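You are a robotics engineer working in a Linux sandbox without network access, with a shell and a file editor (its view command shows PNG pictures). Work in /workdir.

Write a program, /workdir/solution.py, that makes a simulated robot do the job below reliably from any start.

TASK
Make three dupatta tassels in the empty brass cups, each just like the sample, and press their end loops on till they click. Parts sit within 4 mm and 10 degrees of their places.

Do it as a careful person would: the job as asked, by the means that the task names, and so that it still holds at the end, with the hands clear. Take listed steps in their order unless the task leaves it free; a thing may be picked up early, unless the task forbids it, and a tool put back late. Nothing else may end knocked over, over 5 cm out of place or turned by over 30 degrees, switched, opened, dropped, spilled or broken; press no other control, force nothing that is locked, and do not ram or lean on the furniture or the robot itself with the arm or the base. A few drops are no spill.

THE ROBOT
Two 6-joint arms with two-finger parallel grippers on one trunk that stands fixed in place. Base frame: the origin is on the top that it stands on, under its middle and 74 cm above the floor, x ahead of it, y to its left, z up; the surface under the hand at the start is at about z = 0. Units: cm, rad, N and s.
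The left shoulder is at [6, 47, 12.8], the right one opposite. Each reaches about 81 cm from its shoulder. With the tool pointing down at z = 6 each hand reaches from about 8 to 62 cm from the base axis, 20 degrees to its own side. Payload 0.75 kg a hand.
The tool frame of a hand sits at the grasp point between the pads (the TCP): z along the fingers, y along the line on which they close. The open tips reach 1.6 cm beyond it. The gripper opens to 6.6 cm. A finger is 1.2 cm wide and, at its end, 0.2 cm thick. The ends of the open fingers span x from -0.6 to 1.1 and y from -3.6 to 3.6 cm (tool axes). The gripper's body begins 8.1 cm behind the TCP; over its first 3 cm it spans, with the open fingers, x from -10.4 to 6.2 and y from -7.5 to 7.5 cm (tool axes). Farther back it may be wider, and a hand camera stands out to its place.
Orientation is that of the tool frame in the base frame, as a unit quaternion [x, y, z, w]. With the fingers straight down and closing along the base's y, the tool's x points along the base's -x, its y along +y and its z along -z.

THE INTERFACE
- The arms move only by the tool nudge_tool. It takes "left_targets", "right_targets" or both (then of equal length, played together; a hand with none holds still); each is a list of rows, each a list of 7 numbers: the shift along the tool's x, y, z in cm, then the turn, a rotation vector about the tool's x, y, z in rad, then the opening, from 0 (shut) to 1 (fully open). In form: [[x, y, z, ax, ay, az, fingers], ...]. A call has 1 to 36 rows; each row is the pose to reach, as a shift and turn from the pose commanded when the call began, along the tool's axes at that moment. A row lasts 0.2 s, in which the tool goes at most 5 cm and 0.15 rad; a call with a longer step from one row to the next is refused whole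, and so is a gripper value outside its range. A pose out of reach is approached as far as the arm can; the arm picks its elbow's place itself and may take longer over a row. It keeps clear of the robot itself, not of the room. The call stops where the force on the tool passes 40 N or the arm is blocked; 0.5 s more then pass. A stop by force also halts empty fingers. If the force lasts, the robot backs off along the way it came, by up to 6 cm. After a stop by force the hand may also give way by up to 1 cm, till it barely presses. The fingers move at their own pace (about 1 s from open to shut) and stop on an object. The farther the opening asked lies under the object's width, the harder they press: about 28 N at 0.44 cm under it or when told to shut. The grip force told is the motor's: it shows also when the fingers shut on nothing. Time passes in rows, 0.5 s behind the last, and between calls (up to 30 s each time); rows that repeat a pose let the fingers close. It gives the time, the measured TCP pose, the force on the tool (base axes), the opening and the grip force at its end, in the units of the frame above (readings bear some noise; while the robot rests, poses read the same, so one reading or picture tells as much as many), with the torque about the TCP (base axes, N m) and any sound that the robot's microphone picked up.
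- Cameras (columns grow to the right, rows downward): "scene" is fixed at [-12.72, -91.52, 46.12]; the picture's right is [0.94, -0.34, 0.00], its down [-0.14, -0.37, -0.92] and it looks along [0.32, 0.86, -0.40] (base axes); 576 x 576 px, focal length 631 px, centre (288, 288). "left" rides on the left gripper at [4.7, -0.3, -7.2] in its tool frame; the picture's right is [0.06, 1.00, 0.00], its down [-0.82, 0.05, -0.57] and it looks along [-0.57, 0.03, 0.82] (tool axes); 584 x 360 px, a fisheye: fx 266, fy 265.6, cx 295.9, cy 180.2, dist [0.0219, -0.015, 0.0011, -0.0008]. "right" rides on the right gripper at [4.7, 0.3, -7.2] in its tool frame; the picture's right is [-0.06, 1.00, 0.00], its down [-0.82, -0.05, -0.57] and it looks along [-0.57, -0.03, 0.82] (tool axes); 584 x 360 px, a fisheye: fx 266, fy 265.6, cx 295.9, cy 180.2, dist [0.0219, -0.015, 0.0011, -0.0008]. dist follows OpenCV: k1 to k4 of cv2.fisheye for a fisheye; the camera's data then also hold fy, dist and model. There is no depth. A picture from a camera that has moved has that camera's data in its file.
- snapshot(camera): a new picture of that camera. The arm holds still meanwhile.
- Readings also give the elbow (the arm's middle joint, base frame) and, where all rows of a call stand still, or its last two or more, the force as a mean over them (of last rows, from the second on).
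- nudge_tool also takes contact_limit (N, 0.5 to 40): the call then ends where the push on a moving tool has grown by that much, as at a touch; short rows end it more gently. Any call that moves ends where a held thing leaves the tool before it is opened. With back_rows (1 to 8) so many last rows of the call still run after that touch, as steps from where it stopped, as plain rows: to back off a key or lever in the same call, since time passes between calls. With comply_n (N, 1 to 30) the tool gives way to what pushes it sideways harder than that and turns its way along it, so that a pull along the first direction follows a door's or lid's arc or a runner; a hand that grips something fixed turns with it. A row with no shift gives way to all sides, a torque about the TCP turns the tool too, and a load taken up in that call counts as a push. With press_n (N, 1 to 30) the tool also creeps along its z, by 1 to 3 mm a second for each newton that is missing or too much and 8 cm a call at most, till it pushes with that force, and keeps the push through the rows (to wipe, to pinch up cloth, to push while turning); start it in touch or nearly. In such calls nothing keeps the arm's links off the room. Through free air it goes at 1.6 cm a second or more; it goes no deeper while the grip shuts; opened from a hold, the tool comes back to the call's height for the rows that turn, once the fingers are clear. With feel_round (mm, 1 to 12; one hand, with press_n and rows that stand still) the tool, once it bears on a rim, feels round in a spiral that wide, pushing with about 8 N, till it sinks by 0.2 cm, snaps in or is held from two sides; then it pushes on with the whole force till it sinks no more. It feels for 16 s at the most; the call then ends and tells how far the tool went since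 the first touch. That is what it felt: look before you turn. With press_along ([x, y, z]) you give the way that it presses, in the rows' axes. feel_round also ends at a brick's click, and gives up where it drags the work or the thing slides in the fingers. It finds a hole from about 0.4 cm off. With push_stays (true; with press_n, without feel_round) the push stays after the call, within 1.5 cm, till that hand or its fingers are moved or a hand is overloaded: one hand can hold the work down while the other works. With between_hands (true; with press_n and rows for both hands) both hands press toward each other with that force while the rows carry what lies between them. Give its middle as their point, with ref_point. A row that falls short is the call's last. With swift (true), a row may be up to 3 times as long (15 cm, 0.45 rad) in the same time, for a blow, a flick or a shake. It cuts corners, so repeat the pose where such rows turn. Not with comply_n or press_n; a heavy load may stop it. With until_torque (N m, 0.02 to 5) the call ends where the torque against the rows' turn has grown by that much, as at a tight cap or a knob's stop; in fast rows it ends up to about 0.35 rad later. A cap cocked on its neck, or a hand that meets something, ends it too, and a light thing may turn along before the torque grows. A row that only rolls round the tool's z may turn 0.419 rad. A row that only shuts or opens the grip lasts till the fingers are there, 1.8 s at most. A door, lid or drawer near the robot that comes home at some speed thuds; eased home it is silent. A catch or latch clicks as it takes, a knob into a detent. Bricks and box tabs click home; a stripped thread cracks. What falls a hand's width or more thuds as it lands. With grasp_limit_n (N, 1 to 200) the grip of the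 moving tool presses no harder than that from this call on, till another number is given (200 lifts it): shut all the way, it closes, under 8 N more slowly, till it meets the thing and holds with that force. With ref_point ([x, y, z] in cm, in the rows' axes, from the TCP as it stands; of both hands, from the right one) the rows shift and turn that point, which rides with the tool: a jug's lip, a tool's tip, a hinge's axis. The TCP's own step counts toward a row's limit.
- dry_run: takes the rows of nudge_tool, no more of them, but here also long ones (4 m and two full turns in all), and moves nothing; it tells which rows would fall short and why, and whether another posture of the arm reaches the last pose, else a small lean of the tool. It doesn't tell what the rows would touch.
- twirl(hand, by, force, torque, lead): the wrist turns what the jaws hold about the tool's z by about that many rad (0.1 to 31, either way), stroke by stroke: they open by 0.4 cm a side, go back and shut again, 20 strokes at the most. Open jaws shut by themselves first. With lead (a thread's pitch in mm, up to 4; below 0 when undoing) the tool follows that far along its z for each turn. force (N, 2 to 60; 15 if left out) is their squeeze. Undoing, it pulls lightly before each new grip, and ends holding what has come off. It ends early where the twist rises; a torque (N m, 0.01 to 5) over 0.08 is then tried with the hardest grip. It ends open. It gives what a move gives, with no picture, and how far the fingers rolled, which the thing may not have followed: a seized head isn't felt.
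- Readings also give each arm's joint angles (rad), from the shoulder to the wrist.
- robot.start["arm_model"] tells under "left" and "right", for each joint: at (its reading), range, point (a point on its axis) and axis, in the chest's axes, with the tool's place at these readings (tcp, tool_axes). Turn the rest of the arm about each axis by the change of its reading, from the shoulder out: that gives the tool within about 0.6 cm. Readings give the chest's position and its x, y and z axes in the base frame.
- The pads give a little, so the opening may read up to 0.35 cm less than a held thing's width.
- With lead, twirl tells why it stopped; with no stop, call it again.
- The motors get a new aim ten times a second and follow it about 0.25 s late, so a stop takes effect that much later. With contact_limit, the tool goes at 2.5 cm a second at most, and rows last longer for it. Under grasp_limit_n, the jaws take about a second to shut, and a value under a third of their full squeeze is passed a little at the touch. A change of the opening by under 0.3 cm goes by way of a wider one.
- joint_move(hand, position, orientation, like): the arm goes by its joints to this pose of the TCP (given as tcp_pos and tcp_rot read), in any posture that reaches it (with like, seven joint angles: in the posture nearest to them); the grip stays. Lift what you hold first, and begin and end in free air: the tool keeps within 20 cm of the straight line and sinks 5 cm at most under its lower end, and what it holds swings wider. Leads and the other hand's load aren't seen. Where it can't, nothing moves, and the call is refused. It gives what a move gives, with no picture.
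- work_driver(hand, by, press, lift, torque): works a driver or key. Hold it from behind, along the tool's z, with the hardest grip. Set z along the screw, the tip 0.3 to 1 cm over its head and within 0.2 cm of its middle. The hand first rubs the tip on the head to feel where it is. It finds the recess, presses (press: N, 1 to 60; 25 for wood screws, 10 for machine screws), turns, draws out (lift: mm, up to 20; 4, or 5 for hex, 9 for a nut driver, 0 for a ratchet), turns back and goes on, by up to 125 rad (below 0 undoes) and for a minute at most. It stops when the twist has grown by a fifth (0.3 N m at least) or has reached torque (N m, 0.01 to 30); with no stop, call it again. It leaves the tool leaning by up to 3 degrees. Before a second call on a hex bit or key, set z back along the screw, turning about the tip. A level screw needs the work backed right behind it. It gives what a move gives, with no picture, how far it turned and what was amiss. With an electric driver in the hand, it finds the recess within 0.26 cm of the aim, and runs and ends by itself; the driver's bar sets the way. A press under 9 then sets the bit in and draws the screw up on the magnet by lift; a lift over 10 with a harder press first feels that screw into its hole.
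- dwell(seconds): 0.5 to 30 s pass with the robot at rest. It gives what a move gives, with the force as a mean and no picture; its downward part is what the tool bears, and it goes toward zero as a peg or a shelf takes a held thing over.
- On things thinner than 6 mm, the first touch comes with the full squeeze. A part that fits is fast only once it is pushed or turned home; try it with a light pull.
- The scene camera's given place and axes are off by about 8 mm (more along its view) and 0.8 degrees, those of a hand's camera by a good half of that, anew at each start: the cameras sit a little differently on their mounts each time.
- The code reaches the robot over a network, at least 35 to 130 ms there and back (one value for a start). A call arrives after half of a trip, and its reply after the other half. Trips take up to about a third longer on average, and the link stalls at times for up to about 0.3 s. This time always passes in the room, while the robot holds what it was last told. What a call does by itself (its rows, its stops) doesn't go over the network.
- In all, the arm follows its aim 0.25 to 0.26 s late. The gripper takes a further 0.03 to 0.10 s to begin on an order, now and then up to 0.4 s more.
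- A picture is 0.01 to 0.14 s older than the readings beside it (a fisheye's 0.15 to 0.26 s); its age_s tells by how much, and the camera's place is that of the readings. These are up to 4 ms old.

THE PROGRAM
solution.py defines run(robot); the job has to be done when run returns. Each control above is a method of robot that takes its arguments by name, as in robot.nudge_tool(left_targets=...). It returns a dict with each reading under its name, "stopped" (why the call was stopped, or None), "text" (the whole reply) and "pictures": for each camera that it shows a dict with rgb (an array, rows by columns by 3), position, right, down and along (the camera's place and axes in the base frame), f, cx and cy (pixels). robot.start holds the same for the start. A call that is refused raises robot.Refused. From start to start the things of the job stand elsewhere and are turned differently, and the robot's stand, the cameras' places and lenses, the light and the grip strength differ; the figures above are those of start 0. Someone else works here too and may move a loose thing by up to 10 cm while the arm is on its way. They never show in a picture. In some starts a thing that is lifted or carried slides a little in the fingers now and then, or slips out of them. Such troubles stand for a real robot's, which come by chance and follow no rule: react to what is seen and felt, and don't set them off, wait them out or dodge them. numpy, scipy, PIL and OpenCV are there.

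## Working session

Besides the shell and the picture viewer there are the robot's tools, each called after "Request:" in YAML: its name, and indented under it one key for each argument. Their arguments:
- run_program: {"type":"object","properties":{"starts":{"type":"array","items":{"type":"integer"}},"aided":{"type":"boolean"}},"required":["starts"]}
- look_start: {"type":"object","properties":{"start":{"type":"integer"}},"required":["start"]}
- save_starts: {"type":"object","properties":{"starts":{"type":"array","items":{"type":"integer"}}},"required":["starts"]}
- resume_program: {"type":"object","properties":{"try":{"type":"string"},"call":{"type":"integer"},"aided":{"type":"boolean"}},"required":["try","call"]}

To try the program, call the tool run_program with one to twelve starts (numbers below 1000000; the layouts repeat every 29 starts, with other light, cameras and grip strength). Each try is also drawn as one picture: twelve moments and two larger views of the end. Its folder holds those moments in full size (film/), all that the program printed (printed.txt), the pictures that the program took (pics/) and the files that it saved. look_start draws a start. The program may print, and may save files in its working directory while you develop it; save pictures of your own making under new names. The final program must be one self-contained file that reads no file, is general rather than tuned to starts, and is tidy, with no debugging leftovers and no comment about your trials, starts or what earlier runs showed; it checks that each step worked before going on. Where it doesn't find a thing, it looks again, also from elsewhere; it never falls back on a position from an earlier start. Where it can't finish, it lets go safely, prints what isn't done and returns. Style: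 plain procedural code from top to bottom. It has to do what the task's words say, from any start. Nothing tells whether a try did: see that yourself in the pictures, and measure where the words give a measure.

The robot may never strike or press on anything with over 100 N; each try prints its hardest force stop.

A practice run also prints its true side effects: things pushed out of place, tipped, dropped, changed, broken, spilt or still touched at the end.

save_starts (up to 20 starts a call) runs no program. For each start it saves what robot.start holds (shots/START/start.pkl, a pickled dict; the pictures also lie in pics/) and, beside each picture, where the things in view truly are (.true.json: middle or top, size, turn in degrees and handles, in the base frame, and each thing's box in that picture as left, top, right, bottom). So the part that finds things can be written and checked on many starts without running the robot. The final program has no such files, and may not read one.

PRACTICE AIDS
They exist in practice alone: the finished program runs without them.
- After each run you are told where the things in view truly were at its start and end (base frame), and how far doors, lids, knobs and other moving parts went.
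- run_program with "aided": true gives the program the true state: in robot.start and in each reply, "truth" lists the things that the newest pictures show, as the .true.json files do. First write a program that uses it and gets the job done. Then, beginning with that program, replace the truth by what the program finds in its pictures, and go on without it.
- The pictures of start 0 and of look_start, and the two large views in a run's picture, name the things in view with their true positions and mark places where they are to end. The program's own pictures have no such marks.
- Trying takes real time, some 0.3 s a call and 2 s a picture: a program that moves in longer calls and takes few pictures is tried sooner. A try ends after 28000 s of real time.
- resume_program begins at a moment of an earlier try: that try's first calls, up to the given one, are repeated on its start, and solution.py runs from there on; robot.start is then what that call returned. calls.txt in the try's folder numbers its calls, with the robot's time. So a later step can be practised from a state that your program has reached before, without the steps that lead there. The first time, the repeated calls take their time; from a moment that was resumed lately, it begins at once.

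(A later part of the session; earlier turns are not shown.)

View /workdir/runs/035_start321/film.png

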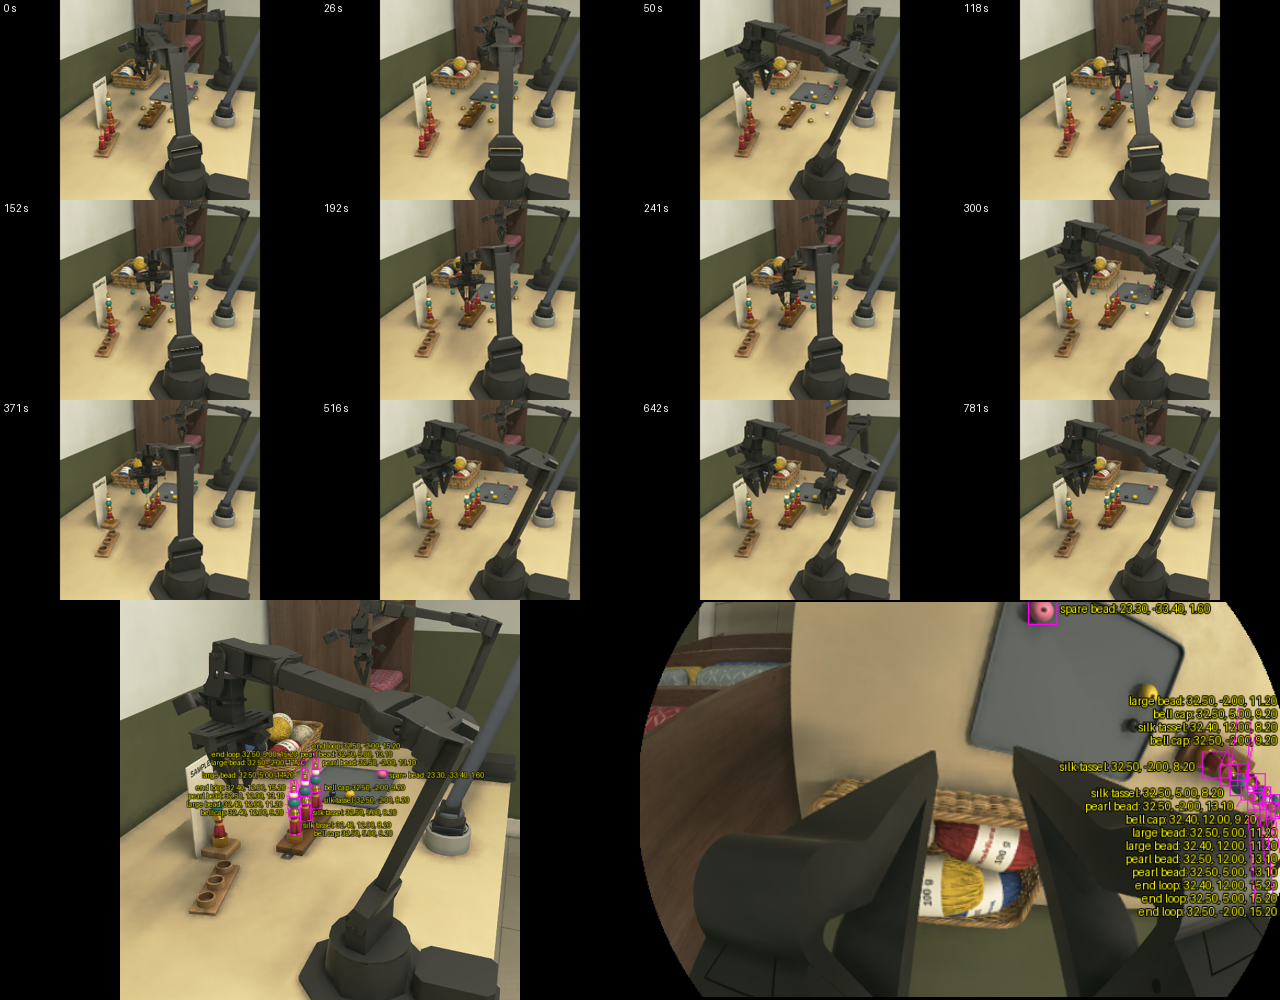

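View /workdir/runs/035_start311/film.png

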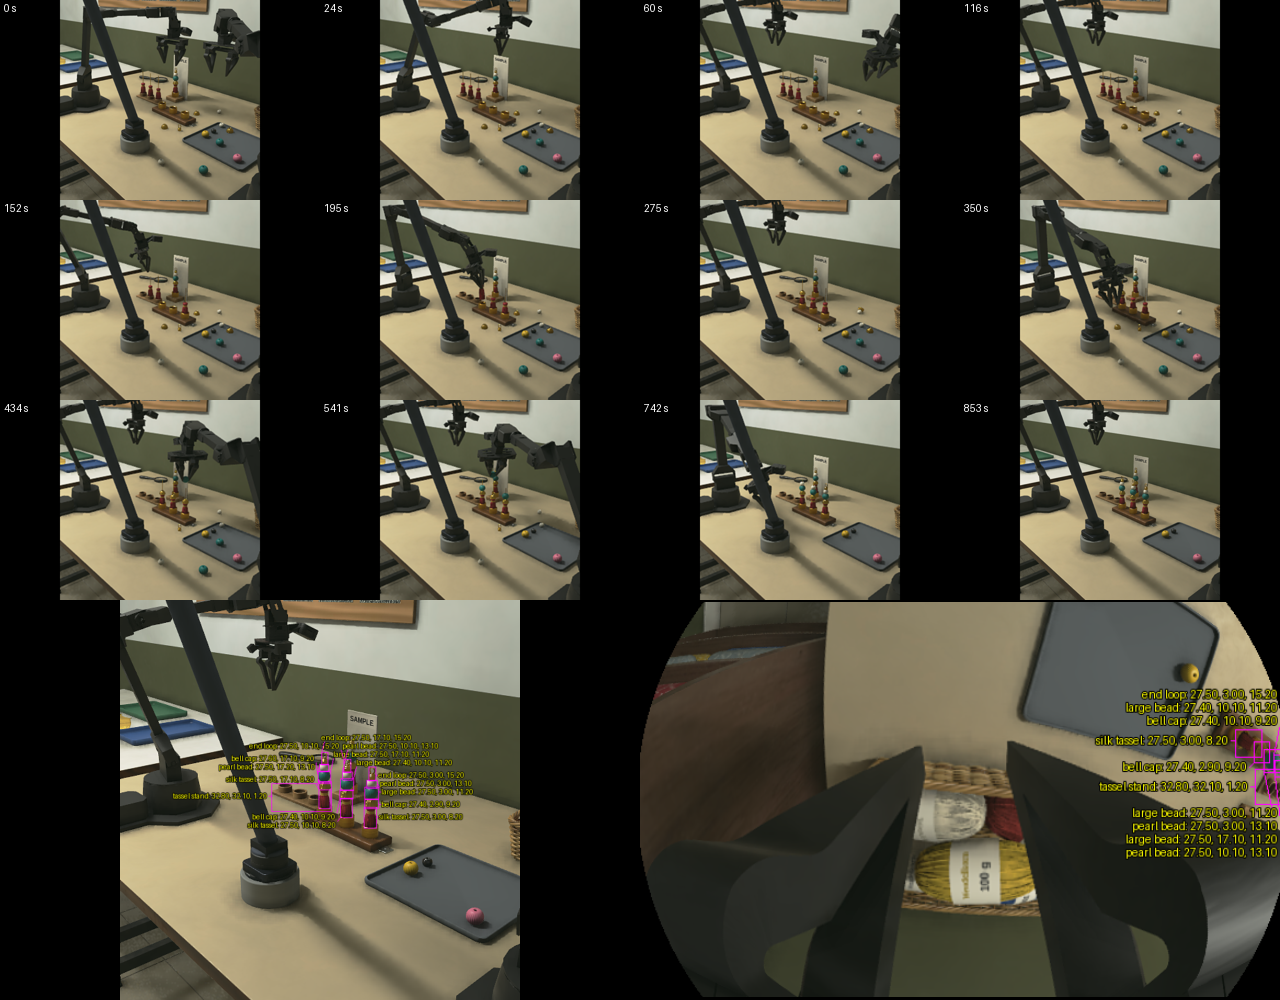

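```bash
cd /workdir; cat src/h_job.py src/j_work.py; grep -n -i "ring" src/*.py | grep -v -i "bearing\|string\|during" | cut -c1-170
```

```text
# ---------------------------------------------------------------- the job

def loose(kind):
    placed = [id(part) for stack in STACKS for part in stack["parts"]]
    return [mark for mark in MARKS if mark["kind"] == kind and mark["there"] and id(mark) not in placed]


def seat_of(stack, kind):
    return np.r_[stack["cup"]["foot"][:2], SEAT[kind]]


def at_home(hand):
    return length(pose(hand)[0] - post(hand, *HOME)[0]) < 3


def use(hand):
    """Send the other hand out of the way."""
    if hand is None:
        raise Trouble("neither hand can get at the part")
    other = HANDS[hand == "left"]
    if not at_home(other):
        travel(other, *post(other, *HOME))


def free_spots(extra):
    """Open places on the table between the arms, the roomiest first."""
    spots = np.mgrid[12:50:3, -36:37:3, :1].reshape(3, -1).T + [0, 0, 0.0]
    things = np.vstack([obstacles(), *extra])
    low, high = gaps_to(things, spots + 0.5 * UP), gaps_to(things, spots + 9 * UP)
    merit = np.minimum(low, 5) + 0.5 * np.minimum(high, 12) - 0.12 * length(spots - [24, 0, 0])
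    return [spots[k] for k in np.argsort(-merit) if low[k] > 3 and not floor_at(spots[k])][:25]


def takes_of(mark, extra=()):
    """The stances to take a part in. A loop is taken across its ring only where there is no room otherwise."""
    takes = best_stances(mark["kind"], mark["foot"], 3.5, extra, mark.get("ring"))
    if "ring" in mark and roomiest(takes) < 0:
        return max(takes, best_stances("loop", mark["foot"], 3.5, extra), key=roomiest)
    return takes


def gives_of(stack, kind):
    return best_stances(kind, seat_of(stack, kind), rise_over(kind), line=WORLD["row"] if kind == "loop" else None)


def study_ring(mark):
    """Look at a loop from near by, to learn how its ring stands."""
    takes = takes_of(mark)
    _, _, hand, tilt = best_way(takes, takes)
    use(hand)
    approach(hand, mark, held("loop", tilt), takes[hand, tilt][2])


def cornered(mark, takes):
    """Whether a part is a cap that the tray's rim keeps the fingers from getting down round."""
    on_tray = mark["kind"] == "cap" and mark["floor"] > TRAY_FLOOR / 2 and floor_at(mark["foot"]) == TRAY_FLOOR
    if not on_tray or mark.get("raked"):
        return False
    row, column = cell_of(mark["foot"])[::-1]
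    return WORLD["clutter"][TRAY_RIM][row, column] < 3 and (roomiest(takes) < 0.25 or mark.get("missed", False))


def rake(mark):
    """Push a cap toward the middle of the tray with one finger, whose tip passes over the rim."""
    inward = unit(cell_place(WORLD["tray"].mean(0)[::-1], mark["foot"][2]) - mark["foot"])
    lift = (TRAY_RIM - TRAY_FLOOR) * UP
    takes = best_stances("cap", mark["foot"] + lift, 3.5, line=np.arctan2(inward[0], -inward[1]))
    _, _, hand, tilt = best_way(takes, takes)
    use(hand)
    load, heading, mark["raked"] = held("cap", tilt), takes[hand, tilt][2], True
    note("RAKE", mark["foot"], hand, round(np.degrees(tilt)), np.degrees(heading), takes[hand, tilt][1])
    load["foot"] = load["foot"] - load["axis"] * lift[2]
    close_in(hand, mark, load, heading)
    position, axes = pose(hand)
    push = axes[:, 1] * np.sign(axes[:, 1] @ inward)
    slide(hand, position + 3.2 * push, axes, pace=0.4)
    note("  raked", tool_point(hand, load["foot"]) - mark["foot"], push)
    mark["foot"] = mark["foot"] + (3.2 - FINGER_PLAY) * push
    slide(hand, *stand_off(position + (3.2 - FINGER_PLAY) * push, axes), pace=2.0)
    inspect(hand, mark)


def relay(mark, gives, extra=()):
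    """Move a part to an open place from which it can be set on."""
    kind, options = mark["kind"], []
    if kind == "loop" and "ring" not in mark:
        study_ring(mark)
    if cornered(mark, takes_of(mark)):
        rake(mark)
    takes = takes_of(mark)
    for spot in free_spots(extra):
        there = best_stances(kind, spot, 3.5, extra)
        first, second = best_way(takes, there), best_way(there, gives)
        options.append((first[0] + second[0], first, spot, there))
        if first[1] > min(0.8, roomiest(takes) - 0.2) and second[1] > 0.8:
            break
    _, (_, _, hand, tilt), spot, there = max(options, key=lambda option: option[0])
    use(hand)
    note("RELAY", kind, mark["foot"], "to", spot, hand, round(np.degrees(tilt)))
    pick(hand, mark, held(kind, tilt), takes[hand, tilt][2])
    put_down(hand, spot, there[hand, tilt][2])["relayed"] = True


def clear_the_cups():
    """Move away the parts that the standing tassels would hem in."""
    tassels = [cylinders("tassel", stack["cup"]["foot"]) for stack in STACKS]
    for kind in LAYERS[1:]:
        for mark in loose(kind):
            if min(length(mark["foot"] - stack["cup"]["foot"]) for stack in STACKS) < 13:
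                later, now = (roomiest(takes_of(mark, extra)) for extra in (tassels, ()))
                if later < min(0.6, now - 0.3):
                    relay(mark, gives_of(STACKS[1], kind), tassels)


def roomiest(stances):
    return max((room for _, room, _ in stances.values()), default=-9)


def add_part(kind):
    """Bring one more part of a kind onto a stack that lacks it, or at least nearer to that."""
    stacks = [stack for stack in STACKS if len(stack["parts"]) == LAYERS.index(kind)]
    parts = loose(kind)
    if not parts:
        raise Trouble(f"no {kind} is to be seen")
    takes, gives = [takes_of(part) for part in parts], [gives_of(stack, kind) for stack in stacks]
    merits = np.array([[best_way(take, give)[0] for give in gives] for take in takes])
    pairs = list(zip(*linear_sum_assignment(-np.maximum(merits, -1))))
    if kind == "tassel":
        far = np.argmax([bearing("left", stack["cup"]["foot"])[1] for stack in stacks])
        pairs = [(part, far) for part in range(len(parts))]
    i, j = max(pairs, key=lambda pair: merits[pair])
    part, stack, take, give = parts[i], stacks[j], takes[i], gives[j]
    least = min(0.4, roomiest(take) - 0.3, roomiest(give) - 0.3)
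    _, room, hand, tilt = best_way(take, give)
    if cornered(part, take):
        return rake(part)
    if room < least:
        return relay(part, give)
    if kind == "loop":
        if "ring" not in part:
            use(hand)
            approach(hand, part, held(kind, tilt), take[hand, tilt][2])
        turning = turning_stances(part, seat_of(stack, kind), give.keys())
        if best_way(*turning)[1] >= least:
            take, give = turning
        elif not part.get("relayed"):
            return relay(part, give)
        else:
            take = takes_of(part)
        _, _, hand, tilt = best_way(take, give)
    use(hand)
    note("MOVE", kind, part["foot"], "to", stack["cup"]["foot"], hand, round(np.degrees(tilt)), "rooms", round(take[hand, tilt][1], 1), round(give[hand, tilt][1], 1), "headings", np.degrees([take[hand, tilt][2], give[hand, tilt][2]]), WORLD["time"])
    pick(hand, part, held(kind, tilt), take[hand, tilt][2])
    heading = give[hand, tilt][2]
    if kind == "loop":
        heading += np.clip(wrap(2 * (WORLD["row"] - ARM[hand]["load"]["ring"] - heading)) / 2, -0.12, 0.12)
    (seat_tassel if kind == "tassel" else thread)(hand, stack, heading)


# ---------------------------------------------------------------- from start to end

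def wanted(kind):
    """Whether a stack is ready for a part of that kind."""
    return any(len(stack["parts"]) == LAYERS.index(kind) for stack in STACKS)


def prepare():
    """Before any tassel stands in the way: find the parts that the survey missed, and clear round the cups."""
    for kind in LAYERS:
        if lacking(kind) > 0 and kind not in WORLD["searched"]:
            search(kind)
    clear_the_cups()
    WORLD["prepared"] = True


def next_step(kind):
    """Do what is most pressing: recover, stand up what has fallen, find what is missing, or add a part."""
    fallen = [mark for mark in loose(kind) if mark["axis"][2] < 1]
    if WORLD["shaken"]:
        free_hands()
    elif WORLD["doubted"]:
        review(WORLD["doubted"])
    elif not WORLD["prepared"]:
        prepare()
    elif fallen:
        stand_up(fallen[0])
    elif lacking(kind) > 0 and (kind not in WORLD["searched"] or not loose(kind)):
        search(kind)
        if lacking(kind) > 0:
            WORLD["searched"].add(kind)
            raise Trouble(f"a {kind} is nowhere to be seen")
    else:
        add_part(kind)


def work():
    """Build the stacks layer by layer, and put right what goes wrong on the way."""
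    WORLD.update(shaken=False, doubted=None, prepared=False, searched=set(), setbacks=dict.fromkeys(LAYERS, 0))
    for _ in range(MOST_STEPS):
        kinds = [kind for kind in LAYERS if wanted(kind) and WORLD["setbacks"][kind] < MOST_SETBACKS]
        if not kinds:
            break
        checkpoint()
        try:
            next_step(kinds[0])
        except Trouble as trouble:
            WORLD["setbacks"][kinds[0]] += 1
            WORLD["shaken"], WORLD["prepared"] = True, WORLD["prepared"] or WORLD["setbacks"]["tassel"] >= 4
            note("TROUBLE", trouble, WORLD["time"])
            print("Setback:", trouble)


def withdraw():
    """Set down whatever is still held, and take the hands away from the work."""
    for _ in range(3):
        try:
            if WORLD["shaken"] or any(ARM[hand]["load"] for hand in HANDS):
                free_hands()
            for hand in HANDS:
                use(hand)
            return
        except Trouble as trouble:
            WORLD["shaken"] = True
            print("Setback:", trouble)


def report():
    for number, stack in enumerate(STACKS, 1):
        missing = LAYERS[len(stack["parts"]):]
        print(f"Tassel {number} " + ("is not done; it lacks: " + ", ".join(missing) if missing else "is done."))


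src/a_head.py:96:# Heights at which the true outline is not that of the profile: the loop's ring, the tassel's neck.
src/a_head.py:98:RING_HEIGHT, RING_RADIUS = 1.85, 0.6
src/a_head.py:148:    """The least turn that brings one direction onto another, or as near as `most` allows."""
src/b_arm.py:188:    """One short step that brings a point of the tool toward a place.
src/c_vision.py:139:    """Robust least squares step that brings an outline onto its edges, and the misses left."""
src/c_vision.py:188:    ring = 1.0012 * (np.cos(angle) * across + np.sin(angle) * np.cross(axis, across))
src/c_vision.py:189:    points = (foot + profile[:, 1, None, None] * axis + profile[:, 0, None, None] * ring).reshape(-1, 3)
src/c_vision.py:201:    """The picture in the form that brings out a thing's outline. A pearl may be lighter or darker than the ground."""
src/c_vision.py:338:    ring = np.array([level(angle) for angle in np.arange(36) * np.pi / 18])
src/c_vision.py:340:    rim = top + np.array([1.25, 1.55, 1.85])[:, None, None] * ring
src/c_vision.py:370:    ring = np.cos(angle) * across[:, None] + np.sin(angle) * np.cross(axes, across)[:, None]
src/c_vision.py:371:    core, bore, end = (sample(image, project(view["lens"], middle + height * axes[:, None] + radius * ring))
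src/c_vision.py:378:def find_ring(view, sight):
src/c_vision.py:379:    """The heading of the plane in which a loop's ring lies, and how plain the ring is."""
src/c_vision.py:385:    ring = project(view["lens"], middle + (RING_HEIGHT - sight["lift"] + RING_RADIUS * np.cos(angle)) * axis
src/c_vision.py:386:                   + RING_RADIUS * np.sin(angle) * across[:, None])
src/c_vision.py:387:    score = (sample(gold, ring[:, 1:]) * (length(np.diff(ring, axis=1)) / scale + 0.05)).sum(1)
src/c_vision.py:416:        options = [(fit["match"] + find_ring(view, fit)[1] - 0.3 * turned, fit) for fit, turned in sights if fit]
src/c_vision.py:450:        rings = [foot + (RING_HEIGHT + RING_RADIUS * np.cos(angle)) * axis
src/c_vision.py:451:                 + RING_RADIUS * np.sin(angle) * (swing(UP, axis) @ level(k * np.pi / 6)) for k in range(6)]
src/c_vision.py:452:        covers = [sample(gold, pixels_of(view, ring) + shifts).mean(1) for ring in rings]
src/d_map.py:117:def ring_mean(image, inner, outer):
src/d_map.py:118:    """Mean of a mosaic over a ring round each cell."""
src/d_map.py:156:    rim = ring_mean(gold, 1.35, 1.7)
src/d_map.py:157:    score, feet = row_of_three(np.minimum(rim - ring_mean(gold, 0, 1.0), rim - ring_mean(gold, 2.1, 2.6)),
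src/d_map.py:170:        scores.append(ring_mean(red, 0, 0.7) - 0.7 * ring_mean(red, 2.2, 3.2))
src/d_map.py:186:    score = np.minimum(red, ring_mean(teal, 0, 0.8))
src/d_map.py:194:    return cv2.getStructuringElement(cv2.MORPH_ELLIPSE, (2 * round(radius * CELLS) + 1,) * 2)
src/e_plan.py:59:    """Bring the hand to a pose by the shortest of a few ways that keeps clear of everything."""
src/e_plan.py:160:    Fingers that head along a loop's ring pass on either side of it, so that they can't catch in it."""
src/e_plan.py:190:    """Like best_stances for both ends of a move that turns a loop's ring along the row of cups, as the sample's is."""
src/e_plan.py:197:                take = stance(hand, load, mark["foot"], 3.5, here, heading + mark["ring"] - WORLD["row"] + half)
src/f_survey.py:4:    """Bring a hand from wherever it hovers to its place of rest."""
src/g_hands.py:69:    """Bring the open hand to where its camera shows a part from near by."""
src/g_hands.py:74:    if mark["kind"] == "loop" and "ring" not in mark:
src/g_hands.py:75:        mark["ring"] = find_ring(view, sight)[0]
src/g_hands.py:85:        planned, mark["ring"] = mark["ring"], find_ring(view, sight)[0]
src/g_hands.py:86:        note("  ring", np.degrees([planned, mark["ring"]]), truth_near(kind, mark["foot"]))
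src/g_hands.py:87:        if abs(np.sin(mark["ring"] - planned)) > 0.3:
src/g_hands.py:88:            raise Trouble("a loop's ring stands otherwise than it seemed")
src/g_hands.py:116:    load["ring"] = mark.get("ring", 0) - heading
src/g_hands.py:156:def bring(hand, foot, heading, pace=1.2):
src/g_hands.py:168:    """Bring the load from above to exactly a place."""
src/g_hands.py:170:    bring(hand, foot + 0.7 * UP, heading)
src/g_hands.py:186:    bring(hand, foot + 0.6 * UP, heading)
src/g_hands.py:210:            bring(hand, aim + 0.5 * UP, heading, pace=0.6)
src/g_hands.py:217:        bring(hand, foot + rise_over("tassel") * UP, heading)
src/g_hands.py:312:def bring_home(hand, seat, tip, heading):
src/g_hands.py:313:    """Bring the load down the pin to its seat. Gives False if it jams on the way, or if a loop doesn't click."""
src/g_hands.py:316:    bring(hand, seat + 0.5 * UP, heading, pace=0.8)
src/g_hands.py:344:        if enter(hand, tip + nudge, part, heading) and bring_home(hand, seat, tip + nudge, heading):
src/g_hands.py:348:            bring_home(hand, seat, seat, heading)
src/g_hands.py:368:    if kind == "loop": note("  ring", np.degrees(WORLD["row"]), truth_near(kind, seat))
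src/h_job.py:35:    """The stances to take a part in. A loop is taken across its ring only where there is no room otherwise."""
src/h_job.py:36:    takes = best_stances(mark["kind"], mark["foot"], 3.5, extra, mark.get("ring"))
src/h_job.py:37:    if "ring" in mark and roomiest(takes) < 0:
src/h_job.py:46:def study_ring(mark):
src/h_job.py:47:    """Look at a loop from near by, to learn how its ring stands."""
src/h_job.py:86:    if kind == "loop" and "ring" not in mark:
src/h_job.py:87:        study_ring(mark)
src/h_job.py:120:    """Bring one more part of a kind onto a stack that lacks it, or at least nearer to that."""
src/h_job.py:140:        if "ring" not in part:
src/h_job.py:156:        heading += np.clip(wrap(2 * (WORLD["row"] - ARM[hand]["load"]["ring"] - heading)) / 2, -0.12, 0.12)
```

```bash
cd /workdir; cat src/g_hands.py
```

```text
# ---------------------------------------------------------------- handling

def sight_of(view, mark):
    """Sight of a part near its mark, or None."""
    kind = mark["kind"]
    sight = fit_outline(view, kind, foot_of(mark), mark["axis"], reach=14, hidden=2.2 if kind == "tassel" else -1)
    note("   sight", kind, sight and (round(sight["match"], 2), round(sight["shown"], 2), round(size_error(view, sight, mark["floor"]), 3), sight["tints"]))
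    plain = sight and sight["match"] > 0.53 and sight["shown"] > 0.35 * (kind == "pearl") and true_colour(sight)
    return sight if plain and abs(size_error(view, sight, mark["floor"])) < 0.08 else None


def true_colour(sight):
    red, blue, _ = sight["tints"]
    gold = blue < -0.15 and red < 0.45
    return {"tassel": red > 0.4, "bead": red < -0.3, "pearl": blue > -0.08 and abs(red) < 0.25}.get(sight["kind"], gold)


def locate(view, mark, within=np.inf):
    """Find a part near its mark and move the mark there. Gives the sight, or None."""
    sight = sight_of(view, mark)
    foot = sight and ground_at(view, sight, mark["floor"])
    if not sight or length((foot - mark["foot"])[:2]) > within:
        return None
    note("  located", foot - mark["foot"], truth_miss(mark["kind"], foot))
    mark["foot"] = foot
    return sight


def inspect(hand, mark):
    """Make sure that a part still is at its mark."""
    view = snap(hand)
    sight = locate(view, mark)
    if not sight:
        mark["there"], WORLD["lost at"] = False, mark["foot"]
        raise Trouble(f"a {mark['kind']} is not where it was")
    return view, sight


def load_foot(hand):
    return tool_point(hand, ARM[hand]["load"]["foot"])


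def check_load(hand, view):
    """Measure how the load sits in the fingers now. Gives the angle by which it has surely turned."""
    load, (eye, mount) = ARM[hand]["load"], ARM[hand]["mount"]
    kind, lift = load["kind"], middle_of(load["kind"])
    if ARM[hand]["width"] < 0.5:
        raise Trouble(f"the {kind} has slipped out of the fingers")
    sight = fit_pose(view, kind, view["tcp"] + view["tool"] @ load["foot"], view["tool"] @ load["axis"])
    if not sight or sight["match"] < 0.45:
        note("LOAD NOT SEEN", sight and sight["match"], truth_load(hand))
        return 0.0
    ray, axis = mount @ unit(sight["middle"]), mount @ sight["axis"]
    turned = length(axis - load["axis"])
    sure = turned > SURE_TURN[kind]
    if sure:
        load["foot"], load["axis"] = load["foot"] + HOLD[kind][0] * (load["axis"] - axis), axis
    middle = load["foot"] + lift * load["axis"]
    new = eye + ray * length(middle - eye)
    leeway = 1.0 if sure or kind == "tassel" else 1.5 * max(length(new - middle) - 0.06, 0)
    new += ray * np.clip(length(sight["middle"]) * load["scale"] - length(middle - eye), -leeway, leeway)
    load["foot"] = new - lift * load["axis"]
    note("  load", new - middle, "turned", round(np.degrees(turned)), "match", round(sight["match"], 2), "width", ARM[hand]["width"], truth_load(hand))
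    if turned > max(SURE_TURN[kind], 0.1): note("TURNED", kind, round(np.degrees(turned)), truth_load(hand))
    return turned if sure else 0.0


def approach(hand, mark, load, heading):
    """Bring the open hand to where its camera shows a part from near by."""
    axes = attitude(heading, load["tilt"])
    ARM[hand]["grip"] = opening(mark["kind"]) / FULL_OPENING
    travel(hand, *stand_off(foot_of(mark) - axes @ load["foot"], axes))
    view, sight = inspect(hand, mark)
    if mark["kind"] == "loop" and "ring" not in mark:
        mark["ring"] = find_ring(view, sight)[0]


def close_in(hand, mark, load, heading):
    """Lower the open fingers round a part till it sits between them as `load` tells. Gives the last view and sight."""
    kind, axes = mark["kind"], attitude(heading, load["tilt"])
    approach(hand, mark, load, heading)
    slide(hand, foot_of(mark) - axes @ load["foot"] + min(TALL[kind], 2.3) * UP, axes, pace=2.0)
    view, sight = inspect(hand, mark)
    if kind == "loop" and mark["axis"][2] == 1:
        planned, mark["ring"] = mark["ring"], find_ring(view, sight)[0]
        note("  ring", np.degrees([planned, mark["ring"]]), truth_near(kind, mark["foot"]))
        if abs(np.sin(mark["ring"] - planned)) > 0.3:
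            raise Trouble("a loop's ring stands otherwise than it seemed")
    slide(hand, foot_of(mark) - axes @ load["foot"] + 0.5 * UP, axes, settle=1)
    sink(hand, load["foot"], foot_of(mark), axes, within=0.1)
    centre(hand, load["foot"], foot_of(mark), axes, within=0.15)
    miss = tool_point(hand, load["foot"]) - foot_of(mark)
    if length(miss[:2]) > 0.45 or miss[2] > (0.28 if kind == "cap" else 0.6):
        mark["missed"] = True
        raise Trouble(f"the fingers do not get down round the {kind}")
    return view, sight


def pick(hand, mark, load, heading):
    """Take a part so that it sits in the fingers as `load` tells, and lift it."""
    arm, kind = ARM[hand], mark["kind"]
    view, sight = close_in(hand, mark, load, heading)
    load["scale"], view = np.exp(size_error(view, sight, mark["floor"])), snap(hand)
    sight = locate(view, mark, within=0.18)
    if sight:
        load["scale"] = np.exp(size_error(view, sight, mark["floor"]))
    grip(hand, 0)
    position, axes = pose(hand)
    note("  gripped", arm["width"], "off", axes.T @ (foot_of(mark) - position) - load["foot"], "moved", position - view["tcp"])
    if abs(arm["width"] - HOLD[kind][2]) > 0.4:
        grip(hand, opening(kind))
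        mark["missed"] = True
        raise Trouble(f"the fingers did not close on the {kind}")
    load["foot"], load["axis"] = view["tool"].T @ (foot_of(mark) - view["tcp"]), axes.T @ mark["axis"]
    load["foot"][1] = -HOLD[kind][0] * load["axis"][1]
    load["ring"] = mark.get("ring", 0) - heading
    arm["load"], mark["there"], WORLD["taken"] = load, False, mark
    truth_grasp(hand)
    retreat(hand, position + 3.5 * UP, axes, pace=1.5)
    check_load(hand, snap(hand))


def heading_for(hand, foot, rise, heading):
    """The heading to set the load on with: the planned one, unless the load has turned too far for that."""
    load, things = ARM[hand]["load"], nearby(foot)
    turned = length(load["axis"] - held(load["kind"], load["tilt"])["axis"])
    if turned < 0.1:
        return heading
    options = filter(None, (stance(hand, load, foot, rise, things, heading + swivel) for swivel in SWIVELS[:9]))
    _, room, best = max(options, key=lambda option: option[0] - 0.5 * abs(option[2] - heading), default=(-9, -9, 0))
    note("  refit", round(room, 1), np.degrees(best - heading))
    if room < -0.3 or turned > MOST_TURN:
        raise Trouble(f"the {load['kind']} has turned too far in the fingers")
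    return best


def carry(hand, foot, rise, heading):
    """Carry the load till it hangs upright above a place. Gives its heading and a picture from there."""
    for _ in range(3):
        heading = heading_for(hand, foot, rise, heading)
        travel(hand, *carrying(ARM[hand]["load"], foot + rise * UP, heading))
        view = snap(hand)
        if check_load(hand, view) < 0.1:
            break
    return heading, view


def release(hand):
    """Open the fingers and draw back."""
    arm = ARM[hand]
    grip(hand, opening(arm["load"]["kind"]))
    WORLD["lost at"], arm["load"] = load_foot(hand), None
    retreat(hand, *stand_off(*pose(hand)), pace=2.0)


def bring(hand, foot, heading, pace=1.2):
    """Move the upright load in a straight line till its foot is at a place."""
    slide(hand, *carrying(ARM[hand]["load"], foot, heading), pace=pace)


def lower(hand, foot, heading, step=0.3, within=0.08):
    """Lower the upright load to a place by feel. Gives False if something holds it up."""
    load = ARM[hand]["load"]
    return sink(hand, load["foot"], foot, carrying(load, foot, heading)[1], step, within)


def hover(hand, foot, heading):
    """Bring the load from above to exactly a place."""
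    load = ARM[hand]["load"]
    bring(hand, foot + 0.7 * UP, heading)
    lower(hand, foot, heading, within=0.15)
    centre(hand, load["foot"], foot, carrying(load, foot, heading)[1])
    note("  hover", load_foot(hand) - foot, truth_load(hand))


def ease_in(hand, foot, heading):
    """Lower the load into a hollow. Where it catches on the edge, try a little to each side."""
    shifts = [0 * UP] + [0.2 * level(heading + k * np.pi / 2) for k in (2, 0, 1, 3)]
    return any(lower(hand, foot + shift, heading) for shift in shifts)


def put_down(hand, foot, heading):
    """Stand the load on the table. Gives its new mark."""
    kind = ARM[hand]["load"]["kind"]
    heading, _ = carry(hand, foot, 3.5, heading)
    bring(hand, foot + 0.6 * UP, heading)
    lower(hand, foot, heading)
    release(hand)
    mark = new_mark(kind, foot, foot[2])
    inspect(hand, mark)
    return mark


def nudges(heading):
    """Changes of aim for one attempt after another. A camera judges least well along its view."""
    return [a * level(heading) + b * level(heading + np.pi / 2)
            for a, b in ((0, 0), (0, 0), (-0.2, 0), (0.2, 0), (-0.4, 0), (0.4, 0), (0, 0.2), (0, -0.2))]


def seat_tassel(hand, stack, heading):
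    """Stand the held tassel in a cup."""
    foot, rim = stack["cup"]["foot"], (CUP_RIM - CUP_FLOOR) * UP
    for nudge in nudges(heading)[:6]:
        heading, view = carry(hand, foot, rise_over("tassel"), heading)
        sight = fit_rim(view, foot)
        note("  rim", sight and (ground_at(view, sight, CUP_FLOOR) - foot, sight["match"]))
        aim = (ground_at(view, sight, CUP_FLOOR) if sight else foot) + nudge
        hover(hand, aim + rim + 0.3 * UP, heading)
        if ease_in(hand, aim + rim - 0.8 * UP, heading):
            bring(hand, aim + 0.5 * UP, heading, pace=0.6)
            if not lower(hand, aim, heading) and load_foot(hand)[2] > CUP_FLOOR + 0.4:
                lower(hand, aim, heading)
            note("  seated", load_foot(hand) - aim, truth_load(hand))
            if load_foot(hand)[2] < CUP_FLOOR + 0.9:
                break
        note("  MISSED", load_foot(hand) - aim, truth_load(hand))
        bring(hand, foot + rise_over("tassel") * UP, heading)
    else:
        raise Trouble("the tassel does not go into its cup")
    release(hand)
    mark = new_mark("tassel", foot, CUP_FLOOR)
    inspect(hand, mark)
    stack["parts"].append(mark)


def place_on_pin(view, mark, rise=0.0):
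    """Where a part on a pin is, which may have swayed, if it stands so far above its mark; or None."""
    for shift in [0 * UP] + [0.6 * level(k * np.pi / 3) for k in range(6)]:
        moved = {**mark, "foot": mark["foot"] + shift + rise * UP, "floor": mark["floor"] + rise}
        if locate(view, moved):
            return moved["foot"]
    return None


def sits_on_pin(view, mark, within):
    """Whether a part shows on a pin, that near to its mark."""
    place = place_on_pin(view, mark)
    note("  sits", place if place is None else place - mark["foot"])
    return place is not None and length(place - mark["foot"]) < within


def bare_tip(view, stack, bare_from):
    """Where the tip of a stack's pin shows, or None."""
    upright = stack["cup"]["foot"] + PIN_TIP * UP
    tip = find_tip(view, upright, bare_from)
    return tip if tip is not None and length(tip - upright) < 0.9 else None


def sight_pin(view, stack):
    """Where a stack's tip is, by the median of cup, tip and its top large part; and that part's mark, if it shows."""
    cup, part = stack["cup"]["foot"], stack["parts"][:3][-1]
    tip, place = bare_tip(view, stack, SEAT[LAYERS[len(stack["parts"])]]), place_on_pin(view, part)
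    note("  tip", tip if tip is None else tip - cup, "guess", place if place is None else place - cup, 1.0, truth_tip(stack, cup if tip is None else tip))
    if tip is None:
        WORLD["doubted"] = stack
        raise Trouble("the pin of a tassel is not to be seen")
    if place is None:
        return np.r_[(tip + cup)[:2] / 2, tip[2]], None
    return np.r_[np.median([cup, tip, place], 0)[:2], tip[2]], {**part, "foot": place}


def pushed_aside(view, part):
    """Whether the pin has given way since a part on it was sighted."""
    place = place_on_pin(view, part)
    share = (part["floor"] + 1.2 * middle_of(part["kind"]) - CUP_FLOOR) / PIN_TIP
    note("  pin moved", place if place is None else (place - part["foot"]) / share)
    return place is None or length(place - part["foot"]) > 0.6 * share


def came_along(view, part, rise):
    """Whether a part on the pin has risen by about that much: then, taken for halfway up, it seems farther off."""
    place = place_on_pin(view, part, rise / 2)
    return place is not None and (place - part["foot"])[:2] @ (part["foot"] - view["eye"])[:2] > 0


def press(hand, foot, heading):
    """Push the held loop home, harder and harder, till it clicks or slips off. Gives True at the click."""
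    arm = ARM[hand]
    goal = solve(hand, *carrying(arm["load"], foot, heading), arm["q"])
    if goal is None:
        raise Trouble(f"the {hand} hand cannot reach far enough to press")
    _, _, axes, points = chain(hand, goal)
    torque = np.cross(axes, foot - points) @ -UP
    way = np.where(abs(torque) > 1, np.sign(torque), arm["way"])
    for force in (0, 3, 6, 9, 12, 15):
        send(hand, [goal + lag(hand, goal, way) + force * torque / STIFFNESS] * 2)
        miss = load_foot(hand) - foot
        note("  press", force, miss, arm["width"], arm["heard"], truth_load(hand))
        if "snap" in arm["heard"] or length(miss[:2]) > 0.45 or miss[2] < -0.45:
            break
    send(hand, [arm["q"] + lag(hand, goal, 0 * way)] * 2)
    arm["wander"] = np.zeros(6)
    return "snap" in arm["heard"]


def enter(hand, tip, part, heading):
    """Lower the load over the tip of the pin. Gives True if it has gone on."""
    arm = ARM[hand]
    loop = arm["load"]["kind"] == "loop"
    hover(hand, tip + 0.45 * UP, heading)
    lower(hand, tip - (0.45 if loop else 1.0) * UP, heading, step=0.25, within=0.15)
    if loop and "snap" in arm["heard"]:
        return True
    view, load = snap(hand), dict(arm["load"])
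    note("  entered", load_foot(hand) - tip, truth_load(hand))
    deep = load_foot(hand)[2] < tip[2] - (0.27 if loop else 0.55)
    straight = deep and check_load(hand, view) < 0.28
    arm["load"] = load
    return straight and not (part and pushed_aside(view, part))


def bring_home(hand, seat, tip, heading):
    """Bring the load down the pin to its seat. Gives False if it jams on the way, or if a loop doesn't click."""
    if ARM[hand]["load"]["kind"] == "loop":
        return "snap" in ARM[hand]["heard"] or press(hand, np.r_[tip[:2], seat[2]], heading)
    bring(hand, seat + 0.5 * UP, heading, pace=0.8)
    lower(hand, seat + 0.05 * UP, heading, within=0.15)
    note("  seated", load_foot(hand) - seat, truth_load(hand))
    return load_foot(hand)[2] < seat[2] + 0.9


def draw_off(hand, tip, part):
    """Lift the load off the pin. If the tassel comes along, the pin is in its hole: put both back and give False."""
    position, axes = pose(hand)
    rise = np.clip(tip[2] - load_foot(hand)[2], 0.9, 1.3)
    slide(hand, position + rise * UP, axes, pace=0.5)
    if part and came_along(snap(hand), part, rise):
        note("CAME ALONG", truth_load(hand))
        slide(hand, position, axes, pace=0.5)
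        return False
    retreat(hand, pose(hand)[0] + (tip[2] + 2.3 - load_foot(hand)[2]) * UP, axes)
    return True


def feed(hand, stack, heading):
    """Get the held part onto a tassel's pin and down to its seat.

    A bead gets fewer attempts, since it may have turned in the fingers so far that its hole is out of sight."""
    kind = ARM[hand]["load"]["kind"]
    seat = seat_of(stack, kind)
    for nudge in nudges(heading)[:4 if kind in ("bead", "pearl") else None]:
        heading, view = carry(hand, seat + level(heading), rise_over(kind), heading)
        tip, part = sight_pin(view, stack)
        if enter(hand, tip + nudge, part, heading) and bring_home(hand, seat, tip + nudge, heading):
            return
        note("MISSED", kind, load_foot(hand) - tip, truth_load(hand))
        if not draw_off(hand, tip, part):
            bring_home(hand, seat, seat, heading)
            return
        check_load(hand, snap(hand))
    raise Trouble(f"the {kind} does not go onto the pin")


def thread(hand, stack, heading):
    """Set the held part on a tassel's pin. A loop is on once it has clicked, whatever goes wrong after that."""
    arm = ARM[hand]
    kind, arm["heard"] = arm["load"]["kind"], ""
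    seat = seat_of(stack, kind)
    try:
        feed(hand, stack, heading)
        release(hand)
    except Trouble as trouble:
        if kind != "loop" or "snap" not in arm["heard"]:
            raise
        arm["load"], WORLD["shaken"] = None, True
        print("Setback:", trouble)
    mark = new_mark(kind, seat, seat[2])
    if kind == "loop": note("  ring", np.degrees(WORLD["row"]), truth_near(kind, seat))
    if not ("snap" in arm["heard"] if kind == "loop" else sits_on_pin(snap(hand), mark, 0.9)):
        mark["there"], WORLD["doubted"] = False, stack
        raise Trouble(f"the {kind} does not sit on its pin")
    stack["parts"].append(mark)
```

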